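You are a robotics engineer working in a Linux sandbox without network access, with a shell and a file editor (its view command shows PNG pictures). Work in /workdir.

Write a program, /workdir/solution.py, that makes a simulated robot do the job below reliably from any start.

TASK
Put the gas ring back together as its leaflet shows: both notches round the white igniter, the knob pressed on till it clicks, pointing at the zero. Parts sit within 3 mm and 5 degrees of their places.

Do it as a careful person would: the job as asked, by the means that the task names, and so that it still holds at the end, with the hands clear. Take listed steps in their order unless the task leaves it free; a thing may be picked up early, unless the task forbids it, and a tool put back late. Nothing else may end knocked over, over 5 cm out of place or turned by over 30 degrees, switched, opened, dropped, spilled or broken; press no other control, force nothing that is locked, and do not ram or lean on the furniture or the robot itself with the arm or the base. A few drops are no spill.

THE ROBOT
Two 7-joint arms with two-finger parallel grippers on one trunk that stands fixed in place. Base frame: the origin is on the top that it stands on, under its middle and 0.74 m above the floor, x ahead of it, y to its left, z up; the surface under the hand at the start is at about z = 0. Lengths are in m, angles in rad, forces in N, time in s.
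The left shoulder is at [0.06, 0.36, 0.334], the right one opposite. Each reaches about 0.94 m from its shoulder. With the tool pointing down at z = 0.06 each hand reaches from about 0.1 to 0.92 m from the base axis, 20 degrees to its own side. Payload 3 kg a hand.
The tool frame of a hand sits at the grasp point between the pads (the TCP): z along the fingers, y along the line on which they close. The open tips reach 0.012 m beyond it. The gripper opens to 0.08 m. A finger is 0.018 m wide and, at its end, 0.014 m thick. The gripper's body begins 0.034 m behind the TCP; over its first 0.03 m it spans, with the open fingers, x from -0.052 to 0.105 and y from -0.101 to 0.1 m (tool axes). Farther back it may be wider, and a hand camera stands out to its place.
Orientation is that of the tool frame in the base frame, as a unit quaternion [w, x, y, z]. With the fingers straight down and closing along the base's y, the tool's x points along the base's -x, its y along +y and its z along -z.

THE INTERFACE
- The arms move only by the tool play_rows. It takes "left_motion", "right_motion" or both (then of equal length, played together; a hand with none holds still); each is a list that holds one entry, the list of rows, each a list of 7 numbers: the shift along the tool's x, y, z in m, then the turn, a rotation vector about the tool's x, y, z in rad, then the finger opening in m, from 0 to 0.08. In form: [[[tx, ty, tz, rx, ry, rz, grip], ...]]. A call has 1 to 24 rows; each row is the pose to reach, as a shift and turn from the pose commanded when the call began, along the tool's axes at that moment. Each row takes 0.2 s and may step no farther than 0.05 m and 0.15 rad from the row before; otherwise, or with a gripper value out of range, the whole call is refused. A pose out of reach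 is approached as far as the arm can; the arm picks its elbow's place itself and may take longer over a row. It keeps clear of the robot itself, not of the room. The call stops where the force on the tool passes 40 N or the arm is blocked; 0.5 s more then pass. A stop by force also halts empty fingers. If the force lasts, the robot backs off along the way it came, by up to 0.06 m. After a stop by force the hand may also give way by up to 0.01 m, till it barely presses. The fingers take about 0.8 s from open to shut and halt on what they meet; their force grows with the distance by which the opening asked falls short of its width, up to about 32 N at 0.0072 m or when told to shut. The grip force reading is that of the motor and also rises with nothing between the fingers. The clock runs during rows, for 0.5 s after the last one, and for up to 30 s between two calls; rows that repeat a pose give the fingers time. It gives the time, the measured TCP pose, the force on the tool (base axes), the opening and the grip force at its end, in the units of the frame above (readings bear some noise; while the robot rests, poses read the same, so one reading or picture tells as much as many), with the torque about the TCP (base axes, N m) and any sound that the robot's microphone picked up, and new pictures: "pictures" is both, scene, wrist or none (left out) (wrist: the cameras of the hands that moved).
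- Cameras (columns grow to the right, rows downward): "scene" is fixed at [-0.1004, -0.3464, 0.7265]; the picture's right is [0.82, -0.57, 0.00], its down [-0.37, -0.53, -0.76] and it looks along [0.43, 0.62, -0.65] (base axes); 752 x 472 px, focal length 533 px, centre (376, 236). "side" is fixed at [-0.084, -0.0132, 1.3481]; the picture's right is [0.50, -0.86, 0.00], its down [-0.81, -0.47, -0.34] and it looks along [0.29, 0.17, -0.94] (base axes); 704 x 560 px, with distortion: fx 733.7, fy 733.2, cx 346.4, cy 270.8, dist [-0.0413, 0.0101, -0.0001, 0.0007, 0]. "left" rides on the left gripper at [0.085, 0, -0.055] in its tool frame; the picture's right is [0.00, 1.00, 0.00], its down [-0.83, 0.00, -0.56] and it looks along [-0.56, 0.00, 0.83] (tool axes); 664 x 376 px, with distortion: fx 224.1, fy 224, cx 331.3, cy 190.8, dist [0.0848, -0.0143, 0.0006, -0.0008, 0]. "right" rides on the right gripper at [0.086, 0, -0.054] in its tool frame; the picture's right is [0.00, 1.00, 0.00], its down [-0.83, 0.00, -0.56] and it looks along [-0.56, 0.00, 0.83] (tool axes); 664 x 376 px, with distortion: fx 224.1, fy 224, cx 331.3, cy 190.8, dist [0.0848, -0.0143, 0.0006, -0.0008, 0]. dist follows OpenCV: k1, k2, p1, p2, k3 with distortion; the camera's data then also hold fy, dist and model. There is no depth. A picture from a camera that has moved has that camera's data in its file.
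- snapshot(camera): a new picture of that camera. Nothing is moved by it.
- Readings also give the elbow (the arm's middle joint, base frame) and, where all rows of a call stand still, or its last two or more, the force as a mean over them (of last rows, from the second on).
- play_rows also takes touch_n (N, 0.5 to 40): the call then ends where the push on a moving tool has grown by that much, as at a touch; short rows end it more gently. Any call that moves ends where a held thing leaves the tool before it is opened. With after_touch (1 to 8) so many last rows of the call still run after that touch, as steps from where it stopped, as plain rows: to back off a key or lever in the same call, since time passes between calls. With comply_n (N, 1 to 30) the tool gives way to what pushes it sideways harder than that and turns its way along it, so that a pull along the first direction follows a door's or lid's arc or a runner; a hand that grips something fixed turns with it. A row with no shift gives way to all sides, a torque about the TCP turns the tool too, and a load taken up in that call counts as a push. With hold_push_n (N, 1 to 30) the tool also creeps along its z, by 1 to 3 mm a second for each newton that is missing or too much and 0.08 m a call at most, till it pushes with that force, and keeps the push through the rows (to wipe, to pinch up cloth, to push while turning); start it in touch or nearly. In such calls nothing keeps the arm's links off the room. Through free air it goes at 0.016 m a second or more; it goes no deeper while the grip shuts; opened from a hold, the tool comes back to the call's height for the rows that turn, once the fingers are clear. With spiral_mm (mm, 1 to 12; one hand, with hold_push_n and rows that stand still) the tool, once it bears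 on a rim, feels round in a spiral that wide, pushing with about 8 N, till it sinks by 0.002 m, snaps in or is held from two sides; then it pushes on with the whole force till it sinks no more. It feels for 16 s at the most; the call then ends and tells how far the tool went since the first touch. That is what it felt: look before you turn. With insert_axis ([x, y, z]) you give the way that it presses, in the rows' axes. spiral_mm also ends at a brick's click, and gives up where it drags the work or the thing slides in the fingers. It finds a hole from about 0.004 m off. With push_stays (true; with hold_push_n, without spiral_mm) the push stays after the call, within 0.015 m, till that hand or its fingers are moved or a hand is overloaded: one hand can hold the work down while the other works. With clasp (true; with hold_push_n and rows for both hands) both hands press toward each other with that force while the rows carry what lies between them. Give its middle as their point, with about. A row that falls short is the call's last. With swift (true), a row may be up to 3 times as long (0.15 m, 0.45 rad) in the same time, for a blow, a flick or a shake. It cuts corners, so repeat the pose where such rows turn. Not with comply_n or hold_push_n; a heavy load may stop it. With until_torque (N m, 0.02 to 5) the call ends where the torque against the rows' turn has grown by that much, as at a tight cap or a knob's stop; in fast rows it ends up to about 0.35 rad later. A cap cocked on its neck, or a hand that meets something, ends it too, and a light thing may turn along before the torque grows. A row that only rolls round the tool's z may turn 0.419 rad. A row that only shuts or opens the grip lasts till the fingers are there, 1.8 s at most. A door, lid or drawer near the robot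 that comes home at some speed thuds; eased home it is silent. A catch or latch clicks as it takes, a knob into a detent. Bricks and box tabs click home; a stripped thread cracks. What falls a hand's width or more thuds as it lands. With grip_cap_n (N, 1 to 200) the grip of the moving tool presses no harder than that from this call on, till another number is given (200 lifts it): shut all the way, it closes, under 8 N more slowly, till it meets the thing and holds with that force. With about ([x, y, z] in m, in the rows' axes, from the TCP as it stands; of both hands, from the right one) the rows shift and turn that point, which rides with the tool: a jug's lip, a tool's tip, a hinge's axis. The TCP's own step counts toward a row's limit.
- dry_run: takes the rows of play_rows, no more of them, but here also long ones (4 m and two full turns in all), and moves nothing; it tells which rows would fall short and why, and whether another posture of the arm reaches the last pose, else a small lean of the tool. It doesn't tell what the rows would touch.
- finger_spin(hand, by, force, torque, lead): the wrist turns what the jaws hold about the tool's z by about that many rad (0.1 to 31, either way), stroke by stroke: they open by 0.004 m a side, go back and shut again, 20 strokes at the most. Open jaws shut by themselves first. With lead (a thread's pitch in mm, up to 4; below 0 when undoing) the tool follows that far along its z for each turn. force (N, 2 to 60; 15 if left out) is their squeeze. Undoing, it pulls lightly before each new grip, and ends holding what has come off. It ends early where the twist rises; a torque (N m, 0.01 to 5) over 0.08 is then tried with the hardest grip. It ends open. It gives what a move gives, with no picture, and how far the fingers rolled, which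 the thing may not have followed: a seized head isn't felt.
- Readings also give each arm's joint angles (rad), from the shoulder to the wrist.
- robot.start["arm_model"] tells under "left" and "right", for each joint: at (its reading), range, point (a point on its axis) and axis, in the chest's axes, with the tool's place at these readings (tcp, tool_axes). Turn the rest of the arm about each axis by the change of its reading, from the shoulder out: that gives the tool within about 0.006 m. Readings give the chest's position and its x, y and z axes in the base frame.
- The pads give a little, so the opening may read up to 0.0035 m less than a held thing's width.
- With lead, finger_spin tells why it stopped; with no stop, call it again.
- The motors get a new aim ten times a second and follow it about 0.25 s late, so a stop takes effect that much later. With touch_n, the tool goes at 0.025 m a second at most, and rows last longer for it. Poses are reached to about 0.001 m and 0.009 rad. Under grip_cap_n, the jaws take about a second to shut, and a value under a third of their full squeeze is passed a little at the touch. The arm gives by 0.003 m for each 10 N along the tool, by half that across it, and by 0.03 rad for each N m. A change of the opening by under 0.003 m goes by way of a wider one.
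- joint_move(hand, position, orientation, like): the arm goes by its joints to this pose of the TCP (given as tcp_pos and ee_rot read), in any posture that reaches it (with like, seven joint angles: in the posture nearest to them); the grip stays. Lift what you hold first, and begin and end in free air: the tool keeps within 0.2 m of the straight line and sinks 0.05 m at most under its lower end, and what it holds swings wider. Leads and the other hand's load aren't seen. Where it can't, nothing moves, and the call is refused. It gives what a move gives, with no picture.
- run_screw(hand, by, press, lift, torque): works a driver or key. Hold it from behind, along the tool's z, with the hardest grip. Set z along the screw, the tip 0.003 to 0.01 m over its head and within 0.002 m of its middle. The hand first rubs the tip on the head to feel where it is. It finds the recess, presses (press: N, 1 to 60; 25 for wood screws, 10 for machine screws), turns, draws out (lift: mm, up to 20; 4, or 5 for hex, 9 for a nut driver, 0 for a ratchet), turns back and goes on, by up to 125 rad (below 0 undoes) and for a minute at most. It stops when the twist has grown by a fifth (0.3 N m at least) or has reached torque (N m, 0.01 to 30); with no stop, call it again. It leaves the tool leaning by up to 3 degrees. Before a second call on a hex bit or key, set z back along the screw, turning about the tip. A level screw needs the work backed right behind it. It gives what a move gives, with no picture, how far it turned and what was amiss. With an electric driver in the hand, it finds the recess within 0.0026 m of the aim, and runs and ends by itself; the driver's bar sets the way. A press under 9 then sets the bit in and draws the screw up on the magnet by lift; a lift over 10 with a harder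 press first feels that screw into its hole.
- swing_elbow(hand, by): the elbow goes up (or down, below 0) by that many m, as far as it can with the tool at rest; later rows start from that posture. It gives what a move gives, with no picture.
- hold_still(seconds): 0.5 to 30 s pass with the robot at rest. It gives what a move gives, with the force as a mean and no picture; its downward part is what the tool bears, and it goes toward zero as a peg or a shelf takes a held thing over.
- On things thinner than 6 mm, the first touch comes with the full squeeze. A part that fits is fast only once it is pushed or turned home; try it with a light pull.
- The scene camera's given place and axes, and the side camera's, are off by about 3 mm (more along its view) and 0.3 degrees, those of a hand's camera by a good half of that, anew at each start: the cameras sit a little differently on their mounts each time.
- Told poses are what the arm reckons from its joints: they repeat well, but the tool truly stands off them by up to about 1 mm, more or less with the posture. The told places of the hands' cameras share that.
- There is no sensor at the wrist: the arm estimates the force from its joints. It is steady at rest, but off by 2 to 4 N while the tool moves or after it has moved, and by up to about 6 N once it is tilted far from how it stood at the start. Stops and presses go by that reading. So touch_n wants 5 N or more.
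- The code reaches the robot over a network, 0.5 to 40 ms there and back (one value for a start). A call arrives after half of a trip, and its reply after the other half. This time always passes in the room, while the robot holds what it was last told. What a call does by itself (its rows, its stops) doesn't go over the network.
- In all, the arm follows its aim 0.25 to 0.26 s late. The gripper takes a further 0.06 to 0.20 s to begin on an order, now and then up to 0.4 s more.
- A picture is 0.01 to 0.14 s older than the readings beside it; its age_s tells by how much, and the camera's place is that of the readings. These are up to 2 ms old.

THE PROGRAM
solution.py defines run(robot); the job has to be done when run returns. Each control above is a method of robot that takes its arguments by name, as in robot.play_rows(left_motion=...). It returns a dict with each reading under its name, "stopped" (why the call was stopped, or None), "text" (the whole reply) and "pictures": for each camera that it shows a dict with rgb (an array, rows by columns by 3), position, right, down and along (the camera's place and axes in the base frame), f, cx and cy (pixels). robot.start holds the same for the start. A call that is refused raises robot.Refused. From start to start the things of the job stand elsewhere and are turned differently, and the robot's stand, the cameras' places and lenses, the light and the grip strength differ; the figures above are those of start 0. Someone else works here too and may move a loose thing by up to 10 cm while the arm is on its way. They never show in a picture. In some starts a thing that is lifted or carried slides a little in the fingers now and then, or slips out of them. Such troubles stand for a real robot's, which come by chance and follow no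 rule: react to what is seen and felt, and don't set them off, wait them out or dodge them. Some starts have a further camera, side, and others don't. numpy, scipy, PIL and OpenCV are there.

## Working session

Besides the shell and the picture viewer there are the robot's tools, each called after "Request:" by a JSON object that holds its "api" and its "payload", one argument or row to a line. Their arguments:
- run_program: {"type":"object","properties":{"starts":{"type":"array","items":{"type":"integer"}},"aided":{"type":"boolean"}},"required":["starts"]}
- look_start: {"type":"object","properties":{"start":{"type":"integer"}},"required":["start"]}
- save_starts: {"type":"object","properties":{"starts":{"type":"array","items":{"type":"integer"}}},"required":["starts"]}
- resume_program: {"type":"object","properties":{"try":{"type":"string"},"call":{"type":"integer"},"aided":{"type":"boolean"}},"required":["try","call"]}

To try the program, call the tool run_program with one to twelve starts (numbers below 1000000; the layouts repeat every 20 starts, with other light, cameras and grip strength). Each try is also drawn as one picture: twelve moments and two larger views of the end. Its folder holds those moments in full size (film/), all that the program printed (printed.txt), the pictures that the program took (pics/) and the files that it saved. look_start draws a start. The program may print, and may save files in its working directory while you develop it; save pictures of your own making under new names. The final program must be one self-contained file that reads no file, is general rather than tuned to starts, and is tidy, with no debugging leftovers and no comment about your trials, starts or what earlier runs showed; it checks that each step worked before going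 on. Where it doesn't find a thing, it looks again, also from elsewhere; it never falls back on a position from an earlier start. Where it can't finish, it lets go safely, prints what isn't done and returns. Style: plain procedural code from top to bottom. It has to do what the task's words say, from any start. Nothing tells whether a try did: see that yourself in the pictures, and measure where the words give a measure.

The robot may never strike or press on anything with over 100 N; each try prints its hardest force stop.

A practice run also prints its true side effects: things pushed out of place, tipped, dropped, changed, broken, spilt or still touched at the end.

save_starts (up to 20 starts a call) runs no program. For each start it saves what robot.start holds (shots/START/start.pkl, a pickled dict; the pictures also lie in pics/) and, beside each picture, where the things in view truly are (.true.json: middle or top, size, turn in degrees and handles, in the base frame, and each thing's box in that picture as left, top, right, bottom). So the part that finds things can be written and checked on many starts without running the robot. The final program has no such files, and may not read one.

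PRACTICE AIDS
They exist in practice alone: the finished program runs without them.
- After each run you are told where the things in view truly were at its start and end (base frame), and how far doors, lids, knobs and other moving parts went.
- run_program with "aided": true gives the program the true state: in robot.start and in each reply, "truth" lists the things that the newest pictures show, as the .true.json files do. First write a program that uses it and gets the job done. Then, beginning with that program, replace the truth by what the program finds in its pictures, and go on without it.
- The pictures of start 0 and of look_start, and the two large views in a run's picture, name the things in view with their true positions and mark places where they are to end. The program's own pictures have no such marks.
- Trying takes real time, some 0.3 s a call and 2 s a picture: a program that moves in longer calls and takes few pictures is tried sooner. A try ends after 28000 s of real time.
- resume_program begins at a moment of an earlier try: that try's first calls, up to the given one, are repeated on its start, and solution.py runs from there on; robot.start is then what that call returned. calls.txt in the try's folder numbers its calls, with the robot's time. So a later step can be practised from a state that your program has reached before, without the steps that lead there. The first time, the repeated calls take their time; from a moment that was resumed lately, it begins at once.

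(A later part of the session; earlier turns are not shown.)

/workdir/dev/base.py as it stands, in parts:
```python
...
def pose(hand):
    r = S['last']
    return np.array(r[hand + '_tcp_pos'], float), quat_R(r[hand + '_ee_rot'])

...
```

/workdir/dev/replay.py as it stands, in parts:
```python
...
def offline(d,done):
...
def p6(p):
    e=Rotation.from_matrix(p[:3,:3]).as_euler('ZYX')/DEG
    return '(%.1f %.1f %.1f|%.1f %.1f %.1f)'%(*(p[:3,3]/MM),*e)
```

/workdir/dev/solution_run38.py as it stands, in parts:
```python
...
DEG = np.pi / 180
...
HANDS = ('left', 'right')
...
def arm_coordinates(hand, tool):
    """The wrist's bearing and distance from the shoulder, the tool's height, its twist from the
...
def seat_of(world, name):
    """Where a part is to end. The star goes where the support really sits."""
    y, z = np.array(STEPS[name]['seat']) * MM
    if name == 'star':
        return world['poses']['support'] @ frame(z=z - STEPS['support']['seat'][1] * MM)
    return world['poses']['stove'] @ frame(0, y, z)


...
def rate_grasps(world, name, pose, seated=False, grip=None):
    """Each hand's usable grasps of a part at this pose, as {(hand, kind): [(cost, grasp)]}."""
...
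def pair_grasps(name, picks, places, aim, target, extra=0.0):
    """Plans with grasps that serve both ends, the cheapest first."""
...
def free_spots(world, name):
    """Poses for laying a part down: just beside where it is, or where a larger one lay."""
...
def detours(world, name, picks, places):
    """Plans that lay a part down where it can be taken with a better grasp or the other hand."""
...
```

```bash
cd /workdir && awk '{print $4, $2}' runs/038_start118/calls.txt | awk '{if($1!=p){if(p)printf "%s×%d@%s ",substr(p,1,1),n,t; p=$1;n=0;t=$2} n++} END{print ""}' | fold -w 200 | tail -n +7; ls runs/038_start118/pics/*.png | wc -l; cat dev/ov.py; cat src/c_motion.py
```

```text
@322.9 s×1@322.9 p×1@325.3 s×1@325.3 p×1@327.8 s×1@327.8 p×1@329.3 s×1@329.4 d×1@329.5 p×3@334.4 s×1@341.6 p×1@344.1 s×1@344.1 p×1@346.4 s×1@346.4 p×1@347.7 s×1@347.7 p×1@348.9 s×1@348.9 p×2@350.3 s×1
@352.4 p×2@353.7 s×1@355.2 p×1@356.9 s×1@356.9 d×3@357.5 p×2@363.1 s×1@366.0 p×1@368.4 s×1@368.4 p×1@370.9 s×1@370.9 p×1@372.4 s×1@372.4 p×1@374.0 s×1@374.0 d×1@374.2 p×2@379.1 s×1@382.0 p×1@384.0 s×1
@384.0 p×1@385.5 s×1@385.5 p×1@386.8 s×1@386.8 p×1@388.0 s×1@388.0 p×2@389.4 s×1@391.7 p×2@393.1 s×1@394.4 p×1@396.1 s×1@396.1 d×3@396.8 p×2@401.9 s×1@402.6 p×1@405.1 s×1@405.1 p×1@407.4 s×1@407.4 p×1
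@409.1 s×1@409.1 p×1@410.7 s×1@410.7 d×1@410.9 p×1@415.7 s×1@415.7 p×1@417.7 s×1@417.7 p×1@419.4 s×1@419.4 p×1@420.9 s×1@420.9 p×1@422.2 s×1@422.2 p×2@423.7 s×1@426.2 p×2@428.1 s×1@429.4 p×1@431.1 s×1
@431.1 p×2@436.8 d×56@440.8 p×3@461.4 s×1@467.0 p×1@469.4 s×1@469.4 p×1@471.6 s×1@471.6 p×1@474.3 s×1@474.3 p×2@475.6 s×1@476.9 p×1@478.7 s×1@478.7 p×2@483.9 d×1@488.8 p×3@493.7 s×1@501.1 d×1@501.2 p×
1@504.9 s×1@504.9 d×1@505.0 p×2@509.9 s×1@511.6 p×3@517.4 d×9@525.7 p×2@531.7 s×1@535.6 p×1@538.0 s×1@538.0 p×1@540.2 s×1@540.2 p×1@542.7 s×1@542.7 p×1@544.2 s×1@544.3 d×6@544.4 p×1@546.0 d×1@546.0 p×
1@547.5 s×1@547.5 p×4@550.3 s×1@554.9 p×1@556.6 s×1@556.6 p×2@561.7 d×1@565.4 p×2@570.5 s×1@572.2 d×1@572.2 p×1@576.4 s×1@576.4 d×1@576.4 p×2@581.3 s×1@582.2 d×1@583.6 p×2@588.6 s×1@590.3 d×1@590.3 p×
1@594.0 s×1@594.0 d×1@594.1 p×2@599.0 s×1@600.7 p×3@606.5 d×52@614.8 p×2@634.1 s×1@637.8 p×1@640.2 s×1@640.2 p×1@642.4 s×1@642.4 p×1@645.0 s×1@645.0 p×1@646.6 s×1@646.6 d×1@646.7 p×4@651.0 d×1@662.9 p
×3@667.8 s×1@673.4 d×1@673.5 p×1@677.4 s×1@677.4 d×1@677.4 p×2@682.3 s×1@683.8 p×3@689.8 d×3@696.3 p×3@701.9 s×1@707.7 p×1@710.1 s×1@710.1 p×1@712.3 s×1@712.3 p×1@714.7 s×1@714.7 p×1@716.2 s×1@716.3 d
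×1@716.4 p×2@723.4 s×1@724.4 p×1@726.4 s×1@726.4 p×1@727.8 s×1@727.8 p×1@729.1 s×1@729.1 p×1@730.1 s×1@730.1 p×2@731.9 s×1@733.8 p×2@734.7 s×1@735.6 p×1@736.9 s×1@736.9 p×2@738.1 s×1@740.0 p×2@741.0 s
×1@741.9 p×1@743.2 s×1@743.2 p×2@744.4 s×1@746.3 p×2@747.3 s×1@748.2 p×1@749.4 s×1@749.4 p×2@750.7 s×1@752.8 p×2@753.8 s×1@754.7 p×1@755.9 s×1@755.9 p×2@757.2 s×1@759.1 p×2@760.0 s×1@761.0 p×1@762.2 s
×1@762.2 p×2@763.5 s×1@765.4 p×5@766.3 s×1@773.8 p×1@775.0 s×1@775.0 p×3@780.5 j×1@791.9 d×1@792.0 p×2@796.9 s×1@798.6 d×1@798.6 p×1@802.7 s×1@802.8 d×1@802.8 p×2@807.7 s×1@808.6 p×2@814.6 d×1@816.6 p
×3@821.5 s×1@828.3 d×1@828.4 p×1@831.5 s×1@831.5 p×1@833.2 d×1@833.2 p×1@837.7 s×1@837.7 p×3@854.9 d×1@861.9 p×3@866.8 s×1@873.6 p×3@878.6 d×1@885.5 p×3@890.5 s×1@896.5 p×3@901.5 d×1@907.5 p×2@912.4 s
×1@913.5 d×9@921.5 p×2@927.2 d×44@928.5 p×3@948.2 s×1@955.0 p×3@960.0 d×1@966.8 p×3@971.7 s×1@977.5 p×3@982.5 d×1@988.4 p×3@993.3 s×1@1000.3 p×3@1017.4 d×1@1024.3 p×3@1029.2 s×1@1036.0 p×3@1041.0 d×1@
1047.8 p×3@1052.7 s×1@1058.7 p×3@1063.8 d×1@1069.9 p×2@1074.8 s×1@1075.7 d×9@1084.7 p×2@1090.3 d×42@1091.5 p×3@1113.6 s×1@1120.5 p×3@1125.4 d×1@1132.3 p×3@1137.2 s×1@1143.0 p×3@1148.0 d×1@1153.9 p×3@1
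158.8 s×1@1165.8 p×3@1183.9 d×1@1191.0 p×3@1195.9 s×1@1202.8 p×3@1207.7 d×1@1214.6 p×3@1219.5 s×1@1225.5 p×3@1230.5 d×1@1236.5 p×2@1241.5 s×1@1242.4 d×9@1251.8 p×2@1257.4 d×44@1258.6 p×3@1281.2 s×1@12
88.2 p×3@1293.2 d×1@1300.1 p×3@1305.0 s×1@1310.8 p×3@1315.8 d×1@1321.6 p×3@1326.5 s×1@1333.7 p×3@1351.5 d×1@1358.5 p×3@1363.4 s×1@1370.4 p×3@1375.3 d×1@1382.2 p×3@1387.1 s×1@1393.1 p×3@1398.1 d×1@1404
.1 p×2@1409.0 s×1@1410.0 d×9@1419.3 p×2@1425.0 d×44@1426.5 p×3@1448.9 s×1@1455.8 p×3@1460.8 d×1@1467.6 p×3@1472.5 s×1@1478.4 p×3@1483.3 d×1@1489.2 p×3@1494.1 s×1@1501.1 p×3@1518.8 d×1@1525.9 p×3@1530.
8 s×1@1537.6 p×3@1542.6 j×1@1551.2 d×1@1551.2 p×3@1556.2 s×1@1562.2 p×3@1567.1 d×1@1573.2 p×2@1578.1 s×1@1579.0 d×9@1588.1 p×2@1593.8 d×43@1595.0 p×3@1616.8 s×1@1623.7 d×1@1623.7 p×1@1626.8 s×1@1626.8
 d×1@1626.9 p×1@1631.5 s×1@1631.5 p×3@1650.2 d×1@1657.2 p×3@1662.3 s×1@1669.1 p×3@1674.2 d×1@1681.0 p×3@1685.9 s×1@1692.0 p×3@1696.9 d×1@1703.0 p×2@1707.9 s×1@1708.8 d×9@1717.5 p×2@1723.1 d×38@1724.4 
p×2@1772.2 s×1@1775.5 p×1@1778.0 s×1@1778.0 p×1@1780.3 s×1@1780.3 p×1@1783.2 s×1@1783.2 p×1@1784.8 s×1@1784.8 d×1@1785.1 p×2@1790.0 s×1@1791.3 p×4@1794.3 s×1@1798.6 p×1@1800.3 s×1@1800.3 p×3@1805.5 j×
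1@1818.0 d×1@1818.0 p×3@1822.9 s×1@1829.5 p×3@1834.5 d×1@1841.2 p×3@1846.1 s×1@1852.7 d×1@1852.7 p×2@1857.7 s×1@1859.2 d×7@1862.2 p×1@1865.1 s×1@1865.1 p×1@1867.5 s×1@1867.5 p×1@1870.0 s×1@1870.0 p×1@
1872.6 s×1@1872.6 p×1@1874.2 s×1@1874.2 d×1@1874.4 p×2@1879.3 s×1@1881.3 p×1@1883.2 s×1@1883.2 p×1@1884.8 s×1@1884.8 p×1@1886.2 s×1@1886.2 p×1@1887.7 s×1@1887.7 p×2@1889.1 s×1@1892.2 p×3@1894.0 s×1@18
97.5 p×1@1899.2 s×1@1899.2 
219
from lg import tile
from lg import norm as inorm
def overlay(view,items,size=380,txt='',others={},box=None):
    pts=[]
    for n,p in items:
        o={k:v for k,v in others.items() if k!=n}
        P,pl,st=match_edges(view,SHAPES[n],p,o,1.0)
        pts.append(np.c_[project(view,p,P),st])
    uv=pts[0][:,:2] if len(pts[0]) else np.array([[0,0],[664,376]])
    lo=uv.min(0)-10;hi=uv.max(0)+10;c=(lo+hi)/2;sc=size/(hi-lo).max();sz=(size,size)
    A=np.array([[sc,0,size/2-sc*c[0]],[0,sc,size/2-sc*c[1]]])
    if box: sc=size/664;A=np.array([[sc,0,0],[0,sc,0.]]);sz=(size,int(376*sc))
    im=inorm(cv2.warpAffine(view['image'],A,sz,flags=cv2.INTER_CUBIC)).copy()
    for u in np.vstack(pts):
        x,y=np.round(A@np.r_[u[:2],1]).astype(int).tolist()
        cv2.circle(im,(x,y),0 if box and size<900 else 1,(0,255,0) if u[2]>.5 else (255,0,255),-1)
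    cv2.putText(im,txt,(5,18),0,0.55,(255,255,0),1)
    return im
# ---------------------------------------------------------------- moving

SIDE = {'left': 1, 'right': -1}
SHOULDERS = {hand: np.array([0.06, 0.36 * SIDE[hand], 0.334]) for hand in HANDS}
BASE_RADIUS, TRUNK_RADIUS = 0.095, 0.065
DOWN = frame(pitch=np.pi)
WRIST = np.array([0, 0, -0.207])
NEAREST, FARTHEST, WIDEST_TWIST = 0.255, 0.80, 160 * DEG
SAFE_HEIGHT, HIGHEST = 0.34, 0.38
OPEN = 0.08
GENTLE_SQUEEZE, FULL_SQUEEZE = 7, 200
EMPTY_HAND = hand_points(0, OPEN)
FOREARM = np.mgrid[-0.19:-0.04:6j, -0.135:0.135:10j, -0.05:-0.05:1j].reshape(3, -1).T


def arm_coordinates(hand, tool):
    """The wrist's bearing and distance from the shoulder, the tool's height, its twist from the
    middle of the last joint's range, its pitch and its roll.
    """
    x, y, _ = apply(tool, WRIST) - SHOULDERS[hand]
    yaw, pitch, roll = Rotation.from_matrix((tool @ DOWN)[:3, :3]).as_euler('ZYX')
    bearing = np.arctan2(y, x)
    twist = wrapped(yaw - bearing + SIDE[hand] * 45 * DEG)
    return np.array([bearing, np.hypot(x, y), tool[2, 3], twist, pitch, roll])


def tool_at(hand, coordinates):
    bearing, distance, height, twist, pitch, roll = coordinates
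    tool = frame(0, 0, height, twist + bearing - SIDE[hand] * 45 * DEG, pitch, roll) @ DOWN
    wrist = SHOULDERS[hand][:2] + distance * np.array([np.cos(bearing), np.sin(bearing)])
    tool[:2, 3] = wrist - apply(tool, WRIST)[:2]
    return tool


def other_hand(hand):
    return 'right' if hand == 'left' else 'left'


def reach_cost(hand, tool):
    """Grows toward the limits of the arm and is infinite beyond them."""
    bearing, distance, _, twist, _, _ = arm_coordinates(hand, tool)
    cramped = (distance - NEAREST) / 0.085
    slack = min((FARTHEST - distance) / 0.06, (WIDEST_TWIST - abs(twist)) / (35 * DEG),
                (105 * DEG - abs(bearing)) / (15 * DEG))
    if min(cramped, slack) < 0:
        return np.inf
    return (10 * max(0, 1 - cramped) ** 2 + 3 * max(0, 1 - slack) ** 2
            + 0.1 * abs(twist) + 0.3 * abs(bearing))


def pillar_gap(points, hand):
    """How far points stay from the trunk, the arms' bases and the other arm's wider shoulder."""
    bulge = np.interp(points[:, 2], (0.2, 0.27), (0, 0.04))
    gaps = [norm(points[:, :2] - SHOULDERS[arm][:2], axis=1) - BASE_RADIUS - bulge * (arm != hand)
            for arm in HANDS]
    return np.min(gaps + [norm(points[:, :2], axis=1) - TRUNK_RADIUS])


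def forearm_meets(height_map, hand, tool):
    """Whether the underside of the forearm's wide end would touch something."""
    wrist = frame(*apply(tool, WRIST), arm_coordinates(hand, tool)[0])
    return overlaps(height_map, apply(wrist, FOREARM)).max() > 0


def between(start, end, stride):
    """Evenly spaced poses after start, up to end; a turn counts by an arm of 0.3 m."""
    step = step_between(start, end)
    count = 1 + int(max(norm(step[:3]), 0.3 * norm(step[3:])) / stride)
    return [start @ pose_of_step(step * (i + 1) / count) for i in range(count)]


def routes(hand, start, end, points, height_map, slopes):
    """Paths from start to end, round the shoulder and above all that is in the way, the best
    first. With a slope of 0 they keep to one height; with 1 they are low wherever they can be.
    """
    first, last = arm_coordinates(hand, start), arm_coordinates(hand, end)
    shares = np.linspace(0, 1, 2 + int(max(abs(last - first) * [30, 50, 0, 8, 8, 8])))
    apart = 0.02 * abs(np.subtract.outer(range(len(shares)), range(len(shares))))
    choices = []
    for bulge, slope in itertools.product((0, 0.05, -0.05, 0.1, -0.1, 0.15), slopes):
        track = first + shares[:, None] * (last - first)
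        room = np.clip(track[:, 1] + bulge, NEAREST + 0.075, FARTHEST - 0.03) - track[:, 1]
        track[:, 1] += room * np.sin(np.pi * shares)
        track[:, 2] = 0
        tools = [tool_at(hand, coordinates) for coordinates in track]
        floors = np.array([overlaps(height_map, apply(tool, points)).max() for tool in tools])
        floors = maximum_filter1d(floors + 0.018, 3).clip(min(first[2], last[2]), HIGHEST)
        floors[0], floors[-1] = first[2], last[2]
        tools = list(map(raised, tools, (floors - slope * apart).max(1)))
        tools = between(start, tools[0], 0.04) + tools[1:] + between(tools[-1], end, 0.04)
        crowding = sum(max(0, 0.01 - pillar_gap(apply(tool, points), hand)) for tool in tools)
        choices.append((floors.max() + 5 * crowding + 0.1 * abs(bulge), [start] + tools))
        choices.sort(key=lambda choice: choice[0])
        if floors.max() <= max(first[2], last[2]) and not crowding:
            yield choices.pop(0)[1]
    yield from (path for _, path in choices)


def empty_route(world, hand, goal, height_map):
    return next(routes(hand, world['tools'][hand], goal, EMPTY_HAND, height_map, slopes=(0, 1)))


def row_to(start, tool, opening):
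    return [float(value) for value in (*step_between(start, tool), opening)]


def measured_tool(reply, hand):
    w, x, y, z = reply[hand + '_ee_rot']
    tool = frame(*reply[hand + '_tcp_pos'])
    tool[:3, :3] = Rotation.from_quat([x, y, z, w]).as_matrix()
    return tool


def sounds_in(reply):
    return ''.join(line for line in reply['text'].splitlines() if line.startswith('heard'))


def play(world, rows, **options):
    """Play rows for one hand or both; tells whether they ran to their end.

    Rows count from where a hand was last told to be, which is kept in world['tools'].
    """
    motions = {hand + '_motion': [rows[hand]] for hand in rows}
    reply = world['reply'] = world['robot'].play_rows(**motions, **options)
    world['heard'] += sounds_in(reply)
    ran = not reply['stopped']
    for hand in rows:
        aim = world['tools'][hand] @ pose_of_step(rows[hand][-1][:6])
        measured = measured_tool(reply, hand)
        miss = step_between(aim, measured)
        there = ran and norm(miss[:3]) < 4 * MM and norm(miss[3:]) < 2.5 * DEG
        ran = ran and (there or 'out of reach' not in reply['text'])
        world['tools'][hand] = aim if there else measured
        if 'left the tool' in reply['text']:
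            print(f'A part has slipped out of the {hand} hand.')
            world['holding'], world['last seen'] = None, measured[:3, 3]
    return ran


def move(world, paths, stride=0.04, **options):
    """Take hands through lists of poses of equal length, at most stride metres a row."""
    tracks = {hand: [world['tools'][hand]] for hand in paths}
    for goals in zip(*paths.values()):
        starts = [track[-1] for track in tracks.values()]
        steps = [step_between(start, goal) for start, goal in zip(starts, goals)]
        count = 1 + int(max(max(norm(step[:3]), 0.3 * norm(step[3:])) for step in steps) / stride)
        for track, start, step in zip(tracks.values(), starts, steps):
            track += [start @ pose_of_step(step * (i + 1) / count) for i in range(count)]
    tracks = {hand: track + track[-1:] for hand, track in tracks.items()}
    for i in range(1, max(map(len, tracks.values())), 22):
        rows = {hand: [row_to(track[i - 1], tool, world['openings'][hand])
                       for tool in track[i:i + 22]] for hand, track in tracks.items()}
        if not play(world, rows, **options):
            return False
    return True


def follow(world, hand, path, stride=0.04):
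    """Take a hand along a path; if it is held up, it goes back to where the path began."""
    if move(world, {hand: path}, stride):
        return True
    nearest = np.argmin([norm(step_between(world['tools'][hand], tool)) for tool in path])
    move(world, {hand: path[max(0, nearest - 1)::-1]}, stride)
    return False


def ease(world, hand, tool, stride=4 * MM):
    """Move slowly and stop at a touch; tells whether the hand got there."""
    return move(world, {hand: [tool]}, stride, touch_n=8)


def rise(world, hand, height):
    return move(world, {hand: [raised(world['tools'][hand], height)]}, stride=0.012)


def set_fingers(world, hand, opening, squeeze=FULL_SQUEEZE):
    world['openings'][hand] = float(min(opening, OPEN))
    play(world, {hand: [[0.0] * 6 + [world['openings'][hand]]] * 3}, grip_cap_n=squeeze)


def look(world, hand):
    """A view from where the hand is. Moves are aimed by sight, so the pose that is kept for the
    hand is drawn toward the one that comes with the picture.
    """
    reply = world['robot'].snapshot(camera=hand)
    world['heard'] += sounds_in(reply)
    view = make_view(world, hand, reply['pictures'][hand], world['reply'][hand + '_width'])
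    tool = world['tools'][hand]
    world['tools'][hand] = tool @ pose_of_step(0.7 * step_between(tool, view['tool']))
    return view


def can_follow(world, hand, path):
    """Ask the robot whether the hand can go through these poses."""
    rows = [[0.0] * 7]
    for index in np.unique(np.linspace(0, len(path) - 1, 24).round().astype(int)):
        row = row_to(world['tools'][hand], path[index], world['openings'][hand])
        turns = [row[3:6] + laps * 2 * np.pi * unit(np.array(row[3:6])) for laps in (0, -1, 1)]
        row[3:6] = min(turns, key=lambda turn: norm(turn - rows[-1][3:6])).tolist()
        rows.append(row)
    return 'short' not in world['robot'].dry_run(**{hand + '_motion': [rows[1:]]})['text']


def is_twisted(world, hand):
    """Whether the elbow has drifted to the side or the wrist has turned over."""
    joints = world['reply'][hand + '_joint angles']
    return abs(joints[2]) > 0.7 or abs(joints[4]) > 1.6


def untwist(world, hand, tool):
    """Go to this pose by the joints, into the posture with the elbow up."""
    x, y, z, w = Rotation.from_matrix(tool[:3, :3]).as_quat().tolist()
    plain = [-SIDE[hand] * float(arm_coordinates(hand, tool)[0]), -0.4, 0, 2.4, 0, 1.15, -0.8]
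    with contextlib.suppress(world['robot'].Refused):
        world['reply'] = world['robot'].joint_move(hand=hand, position=tool[:3, 3].tolist(),
                                                   orientation=[w, x, y, z], like=plain)
        world['tools'][hand] = measured_tool(world['reply'], hand)


def park(world, hand, outward=0.42):
    """Lift a hand out of the way, so far to its own side."""
    side = outward - 0.36
    bearing, distance = SIDE[hand] * np.arctan2(side, 0.3), max(0.38, np.hypot(side, 0.3))
    goal = tool_at(hand, [bearing, distance, SAFE_HEIGHT, 0, 0, 0])
    if norm(step_between(world['tools'][hand], goal)) > 0.02:
        move(world, {hand: empty_route(world, hand, goal, obstacles(world, None, 10 * MM))})
    if is_twisted(world, hand) and world['tools'][hand][2, 3] > 0.15:
        untwist(world, hand, goal)


def make_way(world, hand, tools):
    """Put this arm into a plain posture, and park the other clear of where this one is going."""
    if is_twisted(world, hand):
        park(world, hand)
    other = other_hand(hand)
    outward = max([0.42] + [SIDE[other] * tool[1, 3] + 0.4 for tool in tools])
    _, y, z = world['tools'][other][:3, 3]
    if SIDE[other] * y < outward - 0.03 or z < SAFE_HEIGHT - 0.06:
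        park(world, other, outward)


def travel(world, hand, goal):
    """Take an empty hand to a pose above the table; tells whether it got there."""
    make_way(world, hand, [goal])
    path = empty_route(world, hand, goal, obstacles(world, None, 10 * MM))
    return can_follow(world, hand, path) and follow(world, hand, path)


def look_round(world, point, count, hands=HANDS, distances=(0.22, 0.28, 0.36, 0.44)):
    """Views of a point from so many different sides, taken by one of these hands."""
    height_map = obstacles(world, None, 20 * MM)
    choices = []
    yaws, pitches = range(0, 360, 20), (5, 22, -15)
    for hand, yaw, pitch, distance in itertools.product(hands, yaws, pitches, distances):
        tool = (frame(*point, yaw * DEG, pitch * DEG) @ DOWN @ frame(*-CAMERA_MOUNT[:3, 3])
                @ frame(*-distance * CAMERA_MOUNT[:3, 2]))
        cloud = apply(tool, EMPTY_HAND)
        cost = reach_cost(hand, tool) + 5 * distance + max(pitch / 100, -pitch)
        if (cost < np.inf and tool[2, 3] > 0.14 and overlaps(height_map, cloud).max() < -0.025
                and pillar_gap(cloud, hand) > 0.02):
            choices.append((cost, hand, yaw, tool))
    views, used = [], []
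    choices.sort(key=lambda choice: choice[0])
    for spacing, (cost, hand, yaw, tool) in itertools.product((70, 30), choices):
        handy = cost < 15 and all(view['hand'] == hand for view in views)
        if (len(views) < count and (handy or spacing < 70)
                and all(abs(wrapped(yaw - other, 360)) > spacing for other in used)):
            world['openings'][hand] = OPEN
            if travel(world, hand, tool):
                views.append(look(world, hand))
                used.append(yaw)
    return views
```

```bash
cd /workdir && for d in runs/*_start18 runs/*_start38 runs/*_start78 runs/*_start98 runs/*_start118; do echo $d $(tail -1 $d/calls.txt) $(grep -c dry_run $d/calls.txt); done; grep -n -E " (91[23]\.[0-9]|921\.[0-9]) s" runs/038_start118/calls.txt; cat dev/mkresume.py; cat dev/hooks.py; cat dev/build.sh; cat runs/035_start98/printed.txt | head -40
```

```text
runs/019_start18 581 879.1 s play_rows 129
runs/021_start38 725 1308.9 s play_rows 223
runs/032_start78 490 680.5 s play_rows 152
runs/035_start98 467 572.5 s play_rows 145
runs/038_start118 1251 1916.7 s play_rows 533
636:636 912.4 s play_rows
637:637 913.5 s play_rows
638:638 913.5 s snapshot
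639:639 921.5 s dry_run
640:640 921.5 s dry_run
641:641 921.6 s dry_run
642:642 921.6 s dry_run
643:643 921.8 s dry_run
644:644 921.9 s dry_run
# mkresume.py RUNDIR NDONE -> dev/p_resume.py
exec(open('/workdir/dev/replay.py').read())
import zlib,base64
d,n=sys.argv[1],int(sys.argv[2]);w=offline(d,n)
S={k:w[k] for k in('poses','first poses','done')};S['mounts']=dict(w['mounts']);S['room']=(w['room'][0],np.float32(w['room'][1]))
open('/workdir/dev/p_resume.py','w').write(f'''
import zlib,base64
def assemble(world):
    S=_pk.loads(zlib.decompress(base64.b64decode({base64.b64encode(zlib.compress(pickle.dumps(S)))!r})))
    world.update(S);_D['w']=world
    for h in HANDS: world['openings'][h]=OPEN
    world['first views']=[look(world,h) for h in HANDS]
    globals()['novelty']=lambda *a:1.0
    low=min(HANDS,key=lambda h:world['tools'][h][2,3]);seen=world['tools'][low][:3,3];_s=search
    def first(w,name):
        globals()['search']=_s;w['last seen']=seen;return _s(w,name)
    globals()['search']=first
    for name in list(STEPS)[{n}:]:
        if not fit_part(world,name): break
        world['done'].append(name)
''')


# ================= dev hooks
import os as _os, resource as _rs, pickle as _pk, sys as _sys, time as _time, traceback as _tb
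_NM={'stove':'gas ring','pan':'drip pan','crown':'burner crown','cap':'burner cap','support':'pan support','star':'coffee pot star','collar':'knob collar','knob':'gas knob'}
_D={'views':[],'fits':[],'log':[],'name':'stove','w':None,'plans':[]}
def _log(*a):
    w=_D['w'];_D['log'].append('%5.0f '%(w['reply']['clock'] if w and 'reply' in w else 0)+' '.join(str(x) for x in a))
def _p6(p):
    e=Rotation.from_matrix(p[:3,:3]).as_euler('ZYX')/DEG
    return '(%.1f %.1f %.1f|%.1f %.1f %.1f)'%(*(p[:3,3]/MM),*e)
def _s6(a,b): return '[%.2f %.2f %.2f|%.2f %.2f %.2f]'%tuple(step_between(a,b)/SPREAD_UNITS)
class _Spy:
    def __init__(s,r): s.r=r;s.start=r.start;s.Refused=r.Refused;s.n=0
    def __getattr__(s,k):
        f=getattr(s.r,k)
        def g(**kw):
            r=f(**kw);s.n+=1
            if k=='snapshot':
                if 'heard' in r['text']: _log('CALL',s.n,'snapshot',r['text'][:200])
                _D.update({'ring':t['centre'] for t in r.get('truth',[]) if t['name']=='gas ring'})
                _D['truth']=[t for t in r.get('truth',[]) if t['name']==_NM[_D['name']]]
            elif k=='dry_run':
                if 'short' in r['text']: _log('DRY',r['text'][:330])
            else:
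                ex=[l for l in r['text'].split('\n') if l and 'joints allow' not in l and 'stops so far' not in l and not l.startswith(('clock','left_','right_','chest'))]
                h='left' if 'left_motion' in kw or kw.get('hand')=='left' else 'right'
                if ex or r['stopped']: _log('CALL',s.n,k,h,r[h+'_ft_force'],r[h+'_width'],' | '.join(ex)[:400])
            return r
        return g
def _wrap(fn,after):
    f=globals()[fn]
    def g(*a,**k):
        r=f(*a,**k);after(r,*a,**k);return r
    globals()[fn]=g
def _a_look(v,w,h):
    _D['w']=w;v['id']=len(_D['views']);v['truth']=_D.get('truth');v['call']=w['robot'].n
    _os.makedirs('views',exist_ok=True);np.savez('views/%d.npz'%v['id'],image=v['image'].astype(np.float16),valid=v['valid'])
    _D['views'].append({k:x for k,x in v.items() if k not in('image','valid','open','mounts')})
def _tr(v): return ' '.join('T(%s y%s t%s z%s)'%(t['centre'][:2],t['yaw'],t['tilt'],t['foot_top_z'][0]) for t in v.get('truth') or [])
def _a_fit(r,name,views,pose,spread,others,axes=None,calibrate=False):
    who=_sys._getframe(2).f_code.co_name
    if who in ('recognise','<genexpr>','<listcomp>','best_lean'): return
    _D['fits'].append((who,name,[v['id'] for v in views],pose,r[0],r[1],dict(others)))
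    _log('  f%d'%(len(_D['fits'])-1),who,name,'v%d/%d'%(views[-1]['id'],len(views)),'q%.2f'%r[1],_s6(pose,r[0]),_p6(r[0]) if who in('pick','close_in','survey') else '',_tr(views[-1]) if who in('pick','close_in') else '')
    if calibrate: _log('MOUNT',*[_s6(CAMERA_MOUNT,views[0]['mounts'][h]) for h in HANDS])
def _a_rec(r,name,views,pose,spread,others,*a):
    who=_sys._getframe(2).f_code.co_name
    if who in('detect','judge_guess','novelty'): return
    _D['fits'].append((who,name,[v['id'] for v in views],pose,r[0],r[1],dict(others)))
    _log('  f%d'%(len(_D['fits'])-1),who,name,'v%d/%d'%(views[-1]['id'],len(views)),'q%.2f'%r[1],_s6(pose,r[0]),_tr(views[-1]))
def _a_detect(r,name,views,low,high,others,*a,**k):
    if r[0] is not None: _D['fits'].append(('detect',name,[v['id'] for v in best_views(name,views,r[0],others,3)],r[0],r[0],r[1],dict(others)))
    _log('  f%d'%(len(_D['fits'])-1),'detect',name,'q%.2f'%r[1],_p6(r[0]) if r[0] is not None else None)
def _a_sight(r,w,name,views,spot,reach):
    if not r: return _log('  sightings none')
    q,sh,p=r[0];_D['fits'].append(('sightings',sh,[v['id'] for v in views],p,p,q,dict(w['poses'])))
    _log('  f%d'%(len(_D['fits'])-1),'sightings',sh.replace(' ','_'),'v%d'%views[0]['id'],'q%.2f'%q,_p6(p),max((_tr(v) for v in views),key=len),' '.join('%s:%.2f'%(s[:4],q) for q,s,x in r[1:] if q>.3 and (s!=sh or norm(x[:3,3]-p[:3,3])>.02))[:40])
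def _a_plan(r,w,name,*a):
    if r is None: return _log('PLAN',name,None)
    h,g,goal=r['hand'],r['grasp'],r['target']@r['turn'];f=lambda t:'r%.3f tw%.0f yaw%.0f'%(arm_coordinates(h,t)[1],arm_coordinates(h,t)[3]/DEG,np.arctan2(-t[1,0],-t[0,0])/DEG)
    _log('PLAN',name.replace(' ','_'),h,'call',w['robot'].n,'pitch %.0f'%(arm_coordinates(h,goal@g)[4]/DEG+.3),f(w['poses'][name]@g),'->',f(goal@g),'cost %.1f'%r['cost'],_p6(goal),'w%.0f'%(r['width']/MM),'J'+','.join('%.1f'%a for a in w['reply'][h+'_joint angles']),r['aim'])
def _a_watch(r,w,plan,views):
    name=plan['name'];_D['views'][-1]['load']=views[-1]['load']
    if not r: return _log(' WATCH lost',w['reply'][plan['hand']+'_width'])
    e='';t=_D['views'][-1].get('truth')
    if t and 'ring' in _D:
        rel=apply(inv(w['poses']['stove'])@w['poses'][name],np.array([0,0,SHAPES[name]['top']/2]))
        tr=np.array(t[0]['centre'])-[_D['ring'][0]+.016,_D['ring'][1],0]
        e='ERR %.1f %.1f %.1f y%.0f t%.0f'%(*((rel-[-tr[1],tr[0],tr[2]])/MM),t[0]['yaw'],t[0]['tilt'])
    old=plan.get('_held');plan['_held']=plan['held'];d=abs(shift_between(name,old,plan['held'])).max()
    _log(' watch',name,'c%d'%w['robot'].n,_p6(inv(goal_of(w,plan))@w['poses'][name]),'SLIDE '+_s6(np.eye(4),plan['held']@inv(old)) if d>1.5*MM else '',e)
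def _a_pick(r,w,p):
    p['_held']=p.get('held');h=p['hand']
    _log('PICK',p['name'].replace(' ','_'),_s6(p['grasp'],inv(p['held'])) if r else None,w['reply'][h+'_width'],w['reply'][h+'_gripper_force'])
_wrap('look',_a_look);_wrap('fit',_a_fit);_wrap('recognise',_a_rec);_wrap('detect',_a_detect);_wrap('plan_step',_a_plan);_wrap('plan_turn_over',_a_plan);_wrap('sightings',_a_sight);_wrap('watch',_a_watch);_wrap('pick',_a_pick)
_wrap('lower',lambda r,w,p,*a:_log('LOWER',p['name'],bool(r),_tr(_D['views'][-1])))
_wrap('carry',lambda r,w,p,*a:r or _log('CARRYFAIL',_p6(w['tools'][p['hand']])[:18],w['reply'][p['hand']+'_width']))
_wrap('lay_down',lambda r,w,p,*a:_log('LAID',r))
_wrap('search',lambda r,w,n,*a:_log('SEARCH',r,_p6(w['poses'][r]) if r else '',_tr(_D['views'][-1])))
_wrap('is_seated',lambda r,w,n,*a:_log('LETGO',n,bool(r),_p6(inv(seat_of(w,n))@w['poses'][n]) if n in w['poses'] else None))
_ut=untwist
def untwist(w,h,t):
    j=lambda:','.join('%.1f'%a for a in w['reply'][h+'_joint angles']);a=j();z=w['tools'][h][2,3];_ut(w,h,t);_log('UNTW',h[0],'z%.2f'%z,a,'>',j())
_fp=fit_part
def fit_part(w,name):
    _D['name']=name;r=_fp(w,name);_log('DONE',name,r);return r
_run=run
def run(robot):
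    t=_time.process_time()
    try: _run(_Spy(robot))
    except Exception: _log('EXC',_tb.format_exc());print('EXC')
    finally:
        _log('END cpu %.0f rss %d'%(_time.process_time()-t,_rs.getrusage(_rs.RUSAGE_SELF).ru_maxrss/1024))
        open('log.txt','w').write('\n'.join(_D['log'])+'\n')
        w=_D['w'] or {}
        _pk.dump({'views':_D['views'],'fits':_D['fits'],'mounts':w.get('mounts'),'room':w.get('room'),'poses':w.get('poses'),'first poses':w.get('first poses'),'nfirst':len(w.get('first views',[]))},open('dev.pkl','wb'))
#!/bin/bash
cd /workdir
if [ "$1" = final ]; then cat src/[a-d]_*.py > solution.py; else cat src/[a-d]_*.py dev/hooks.py $1 > solution.py; fi
python -c "import runpy;runpy.run_path('solution.py')" && wc -l solution.py
The gas ring is back together.
```

```bash
cd /workdir && cat > dev/r118.py <<'E'
exec(open('/workdir/dev/replay.py').read())
import time
d='038_start118';w=offline(d,6)
print({k:p6(v) for k,v in w['first poses'].items()})
w['poses']['knob']=w['first poses']['knob']
name='knob';seat=seat_of(w,name)
picks=rate_grasps(w,name,w['poses'][name]);places=rate_grasps(w,name,seat,seated=True)
def show(r,pose,n=12):
    for h in HANDS:
        ch=sorted([(c,k[1],g) for k in r if k[0]==h for c,g in r[k]],key=lambda x:x[0])
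        print(h,len(ch))
        for c,k,g in ch[:n]: print('   %.1f'%c,k,np.round(arm_coordinates(h,pose@g['tool'])/[DEG,1,1,DEG,DEG,DEG],2))
show(picks,w['poses'][name],5);show(places,seat,36)
plans=pair_grasps(name,picks,places,'seat',seat)
print([(round(p['cost'],1),p['hand']) for p in plans[:20]],len(plans))
print(len(free_spots(w,name)),sorted({tuple(np.round(s[:2,3],3)) for s in free_spots(w,name)}))
t=time.time();dt=detours(w,name,picks,places);print(time.time()-t,[(round(p['cost'],1),p['hand'],p6(p['target'])) for p in sorted(dt,key=lambda p:p['cost'])[:5]])
E
python dev/r118.py
```

```text
{'stove': '(361.1 359.7 0.0|-90.1 0.0 0.0)', 'support': '(231.3 567.7 0.0|83.4 0.0 0.0)', 'pan': '(189.5 93.2 0.0|136.5 0.0 0.0)', 'star': '(434.9 184.5 0.0|39.9 0.0 0.0)', 'cap': '(440.3 547.1 0.0|0.0 0.0 0.0)', 'crown': '(535.3 587.6 0.0|33.7 0.0 0.0)', 'collar': '(444.8 36.6 0.0|0.0 0.0 0.0)', 'knob': '(571.2 8.3 0.0|-78.4 0.0 0.0)'}
left 6
   16.1 (7, (0, 0), 11, 15) [-3.563e+01  6.400e-01  2.000e-02  1.723e+01  7.000e+00  0.000e+00]
   17.7 (7, (0, 0), 11, 150) [-3.2220e+01  6.1000e-01  2.0000e-02  1.4882e+02  7.0000e+00 -0.0000e+00]
   24.6 (7, (0, 0), 4.5, 15) [-3.563e+01  6.400e-01  2.000e-02  1.723e+01  7.000e+00  0.000e+00]
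   25.2 (14, (0, 0), 4.5, 135) [-2.9810e+01  6.2000e-01  2.0000e-02  1.3141e+02  1.4000e+01 -0.0000e+00]
   26.2 (7, (0, 0), 4.5, 150) [-3.2220e+01  6.1000e-01  2.0000e-02  1.4882e+02  7.0000e+00 -0.0000e+00]
right 6
   16.1 (7, (0, 0), 11, 150) [ 3.709e+01  6.500e-01  2.000e-02 -1.049e+01  7.000e+00 -0.000e+00]
   17.0 (7, (0, 0), 11, 15) [ 3.3440e+01  6.3000e-01  2.0000e-02 -1.4185e+02  7.0000e+00  0.0000e+00]
   24.6 (7, (0, 0), 4.5, 150) [ 3.709e+01  6.500e-01  2.000e-02 -1.049e+01  7.000e+00 -0.000e+00]
   24.9 (14, (0, 0), 4.5, 135) [ 3.73e+01  6.80e-01  2.00e-02 -2.57e+01  1.40e+01 -0.00e+00]
   25.5 (7, (0, 0), 4.5, 15) [ 3.3440e+01  6.3000e-01  2.0000e-02 -1.4185e+02  7.0000e+00  0.0000e+00]
left 8
   12.7 (28, (0, 0), 11, 60) [-10.56   0.27   0.09  25.51  28.     0.  ]
   12.8 (28, (0, 0), 11, 120) [10.45  0.27  0.09 64.5  28.    0.  ]
   18.6 (21, (0, 0), 11, 90) [-0.05  0.26  0.09 45.   21.    0.  ]
   19.8 (21, (0, 0), 11, 75) [-4.45  0.26  0.09 34.4  21.   -0.  ]
   19.9 (21, (0, 0), 11, 105) [ 4.34  0.26  0.09 55.61 21.    0.  ]
   25.0 (28, (0, 0), 11, 45) [-15.62   0.26   0.09  15.57  28.     0.  ]
   25.1 (28, (0, 0), 11, 135) [15.52  0.26  0.09 74.43 28.    0.  ]
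   33.5 (-26, (0, 0), 11, 315) [ 1.4790e+01  2.6000e-01  9.0000e-02 -1.0484e+02 -2.6000e+01  0.0000e+00]
right 63
   3.0 (-7, (0, 0), 4.5, 270) [73.89  0.75  0.08 61.06 -7.    0.  ]
   3.8 (-7, (0, 0), 4.5, 255) [73.82  0.74  0.08 46.13 -7.    0.  ]
   4.0 (-7, (0, 0), 4.5, 285) [74.1   0.76  0.08 75.85 -7.    0.  ]
   4.5 (-7, (0, 0), 11, 270) [73.89  0.75  0.09 61.06 -7.    0.  ]
   5.6 (-7, (0, 0), 11, 255) [73.82  0.74  0.09 46.13 -7.    0.  ]
   5.9 (-7, (0, 0), 11, 285) [74.1   0.76  0.09 75.85 -7.    0.  ]
   6.7 (21, (0, 0), 11, 60) [ 7.0030e+01  7.3000e-01  9.0000e-02 -1.4508e+02  2.1000e+01  0.0000e+00]
   7.1 (14, (0, 0), 4.5, 120) [ 7.310e+01  7.800e-01  8.000e-02 -8.815e+01  1.400e+01 -0.000e+00]
   7.2 (14, (0, 0), 4.5, 60) [ 7.1940e+01  7.3000e-01  8.0000e-02 -1.4699e+02  1.4000e+01  0.0000e+00]
   7.5 (7, (0, 0), 4.5, 120) [ 7.441e+01  7.600e-01  8.000e-02 -8.946e+01  7.000e+00  0.000e+00]
   7.8 (28, (0, 0), 11, 60) [ 6.8180e+01  7.2000e-01  9.0000e-02 -1.4323e+02  2.8000e+01  0.0000e+00]
   7.9 (-7, (0, 0), 4.5, 240) [73.87  0.74  0.08 31.08 -7.    0.  ]
   8.2 (21, (0, 0), 4.5, 60) [ 7.0030e+01  7.3000e-01  9.0000e-02 -1.4508e+02  2.1000e+01  0.0000e+00]
   8.3 (21, (0, 0), 11, 120) [ 71.89   0.8    0.09 -86.94  21.    -0.  ]
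   8.3 (-7, (0, 0), 4.5, 300) [ 7.441e+01  7.600e-01  8.000e-02  9.054e+01 -7.000e+00  0.000e+00]
   8.5 (0, (0, 0), 4.5, 270) [75.8   0.74  0.08 59.15  0.    0.  ]
   8.6 (14, (0, 0), 11, 120) [ 73.1    0.78   0.09 -88.15  14.    -0.  ]
   8.7 (14, (0, 0), 11, 60) [ 7.1940e+01  7.3000e-01  9.0000e-02 -1.4699e+02  1.4000e+01  0.0000e+00]
   8.7 (7, (0, 0), 4.5, 60) [ 7.3870e+01  7.4000e-01  8.0000e-02 -1.4892e+02  7.0000e+00  0.0000e+00]
   9.0 (7, (0, 0), 11, 120) [ 74.41   0.76   0.09 -89.46   7.     0.  ]
   9.1 (14, (0, 0), 4.5, 135) [ 73.89   0.79   0.08 -73.94  14.    -0.  ]
   9.7 (-7, (0, 0), 11, 240) [73.87  0.74  0.09 31.08 -7.    0.  ]
   9.8 (14, (0, 0), 11, 90) [ 7.205e+01  7.600e-01  9.000e-02 -1.171e+02  1.400e+01  0.000e+00]
   9.8 (21, (0, 0), 4.5, 120) [ 71.89   0.8    0.09 -86.94  21.    -0.  ]
   10.0 (0, (0, 0), 11, 270) [75.8   0.74  0.09 59.15  0.    0.  ]
   10.2 (-7, (0, 0), 11, 300) [ 7.441e+01  7.600e-01  9.000e-02  9.054e+01 -7.000e+00  0.000e+00]
   10.2 (7, (0, 0), 11, 60) [ 7.3870e+01  7.4000e-01  9.0000e-02 -1.4892e+02  7.0000e+00  0.0000e+00]
   10.2 (0, (0, 0), 4.5, 255) [75.8   0.74  0.08 44.15 -0.   -0.  ]
   10.3 (0, (0, 0), 4.5, 285) [75.8   0.74  0.08 74.15 -0.    0.  ]
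   10.3 (21, (0, 0), 11, 90) [ 7.0280e+01  7.6000e-01  9.0000e-02 -1.1533e+02  2.1000e+01  0.0000e+00]
   10.4 (14, (0, 0), 11, 75) [ 7.1860e+01  7.4000e-01  9.0000e-02 -1.3191e+02  1.4000e+01  0.0000e+00]
   10.5 (7, (0, 0), 4.5, 90) [ 7.3890e+01  7.5000e-01  8.0000e-02 -1.1894e+02  7.0000e+00  0.0000e+00]
   10.7 (21, (0, 0), 11, 75) [ 6.9960e+01  7.5000e-01  9.0000e-02 -1.3001e+02  2.1000e+01 -0.0000e+00]
   10.9 (14, (0, 0), 11, 105) [ 7.2470e+01  7.7000e-01  9.0000e-02 -1.0252e+02  1.4000e+01 -0.0000e+00]
   11.1 (7, (0, 0), 4.5, 105) [ 7.4100e+01  7.6000e-01  8.0000e-02 -1.0415e+02  7.0000e+00  0.0000e+00]
   11.2 (7, (0, 0), 4.5, 75) [ 7.3820e+01  7.4000e-01  8.0000e-02 -1.3387e+02  7.0000e+00 -0.0000e+00]
[(np.float64(34.1), 'right'), (np.float64(38.1), 'right')] 2
120 [(np.float64(0.19), np.float64(0.093)), (np.float64(0.231), np.float64(0.568)), (np.float64(0.435), np.float64(0.185)), (np.float64(0.44), np.float64(0.547)), (np.float64(0.445), np.float64(0.037)), (np.float64(0.535), np.float64(0.588)), (np.float64(0.536), np.float64(0.008)), (np.float64(0.546), np.float64(-0.016)), (np.float64(0.546), np.float64(0.033)), (np.float64(0.571), np.float64(-0.027)), (np.float64(0.571), np.float64(0.008)), (np.float64(0.571), np.float64(0.043)), (np.float64(0.596), np.float64(-0.016)), (np.float64(0.596), np.float64(0.033)), (np.float64(0.606), np.float64(0.008))]
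13.558588981628418 [(np.float64(24.5), 'right', '(189.5 93.2 0.0|-135.0 0.0 0.0)'), (np.float64(24.6), 'right', '(189.5 93.2 0.0|-90.0 0.0 0.0)'), (np.float64(24.8), 'right', '(189.5 93.2 0.0|90.0 0.0 0.0)'), (np.float64(24.9), 'left', '(189.5 93.2 0.0|-90.0 0.0 0.0)'), (np.float64(25.5), 'right', '(189.5 93.2 0.0|180.0 0.0 0.0)')]
```

```bash
cd /workdir && grep -n "^def \|^[A-Z_, ]* = " src/b_vision.py && sed -n '/^def map_room/,$p' src/b_vision.py | head -120
```

```text
3:HANDS = ('left', 'right')
4:CAMERA_MOUNT = frame(0.085, 0, -0.0551, yaw=90 * DEG, roll=-np.arcsin(0.5622))
7:SPREAD_UNITS = np.array([MM, MM, MM, DEG, DEG, DEG])
8:STANDING = np.array([4, 4, 0, 0, 0, 3]) * SPREAD_UNITS
9:ROLLED = np.array([4, 4, 0, 0, 3, 10]) * SPREAD_UNITS
10:LYING = np.array([2, 2, 0.7, 0.15, 0.15, 3]) * SPREAD_UNITS
11:LOOSE = np.array([4, 4, 4, 7, 7, 4]) * SPREAD_UNITS
12:KNOWN = np.array([1.2, 1.2, 0.8, 0.15, 0.15, 0.25]) * SPREAD_UNITS
13:SEATED = np.array([1, 1, 0.7, 0.7, 0.7, 2]) * SPREAD_UNITS
14:MOUNTED = np.array([2, 2, 3, 0.2, 0.2, 0.2]) * SPREAD_UNITS
16:GRIPPED = np.array([0.7, 1.5, 0.15, 0.3, 0.3, 3]) * SPREAD_UNITS
17:FIRM = np.array([0.2, 0.3, 0.15, 0.4, 0.4, 0.5]) * SPREAD_UNITS
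18:SLID = np.array([3.1, 0.4, 3.1, 1, 6, 5]) * SPREAD_UNITS
19:DROOPING = np.array([3.1, 0.4, 3.1, 5, 6, 5]) * SPREAD_UNITS
21:SCATTER = np.random.default_rng(0).normal(size=(1500, 6)) * (np.arange(1500) % 15 > 0)[:, None]
24:def make_view(world, hand, picture, width):
42:def blur(image, sigma):
46:def camera_of(view):
50:def project(view, pose, points):
55:def visible(view, pose, points, others):
69:def edge_profiles(view, shape, samples, pose, others, offsets):
112:def match_edges(view, shape, pose, others, span):
130:def edge_rates(view, pose, axes, points, planes):
142:def rough_step(shape, views, pose, axes, spread, others, taken):
171:def aim_pointer(views, pose, others):
186:def fit(name, views, pose, spread, others, axes=np.eye(4), calibrate=False):
219:def evidence(name, views, samples, pose, others):
228:def turn_to_marks(name, views, pose, others):
245:def past_fingers(view):
258:def flatten(view, image, grid, z):
267:def grid_points(grid):
272:def likely_poses(name, views, low, high, floor):
314:def best_views(name, views, pose, others, count):
322:def recognise(name, views, pose, spread, others, axes=np.eye(4)):
337:def detect(name, views, low, high, others):
347:CELL = 2.5 * MM
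348:LEAFLET_LEAN, LEAFLET_TOP = np.tan(30 * DEG), 0.27
349:PEG_TOP = 0.122
352:def texture(view):
363:def agreement(views, textures, grid, z):
371:def leaflet_heights(views, grid, nearest):
391:def stand_heights(views, grid, stove, farthest):
410:def map_room(views, stove):
418:def cells_of(grid, points):
424:def others_than(world, name):
428:def obstacles(world, name, margin):
439:def overlaps(height_map, points):
def map_room(views, stove):
    """A grid round the stove with the heights of what stands there and isn't part of the job."""
    grid = np.array([-0.1, stove[1, 3] - 0.7]), CELL, (380, 560)
    back = apply(stove, SHAPES['stove']['outline'][:, :3])[:, 0].max()
    return grid, np.maximum(leaflet_heights(views, grid, back),
                            stand_heights(views, grid, stove, back + 0.03))


def cells_of(grid, points):
    corner, cell, counts = grid
    cells = np.rint((points[:, :2] - corner) / cell).astype(int)
    return tuple(cells.clip(0, np.array(counts) - 1).T)


def others_than(world, name):
    return {other: pose for other, pose in world['poses'].items() if other != name}


def obstacles(world, name, margin):
    """The height map of all but the named part, widened by the margin; bare table counts as -1."""
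    grid, heights = world['room']
    heights = np.float32(np.where(heights > 0, heights, -1))
    for other, pose in others_than(world, name).items():
        points = apply(pose, SHAPES[other]['cover'])
        np.maximum.at(heights, cells_of(grid, points), points[:, 2])
    size = 2 * round(margin / CELL) + 1
    return grid, cv2.dilate(heights, cv2.getStructuringElement(cv2.MORPH_ELLIPSE, (size, size)))


def overlaps(height_map, points):
    """How far each point lies under the surface of a height map."""
    grid, heights = height_map
    return heights[cells_of(grid, points)] - points[:, 2]
```

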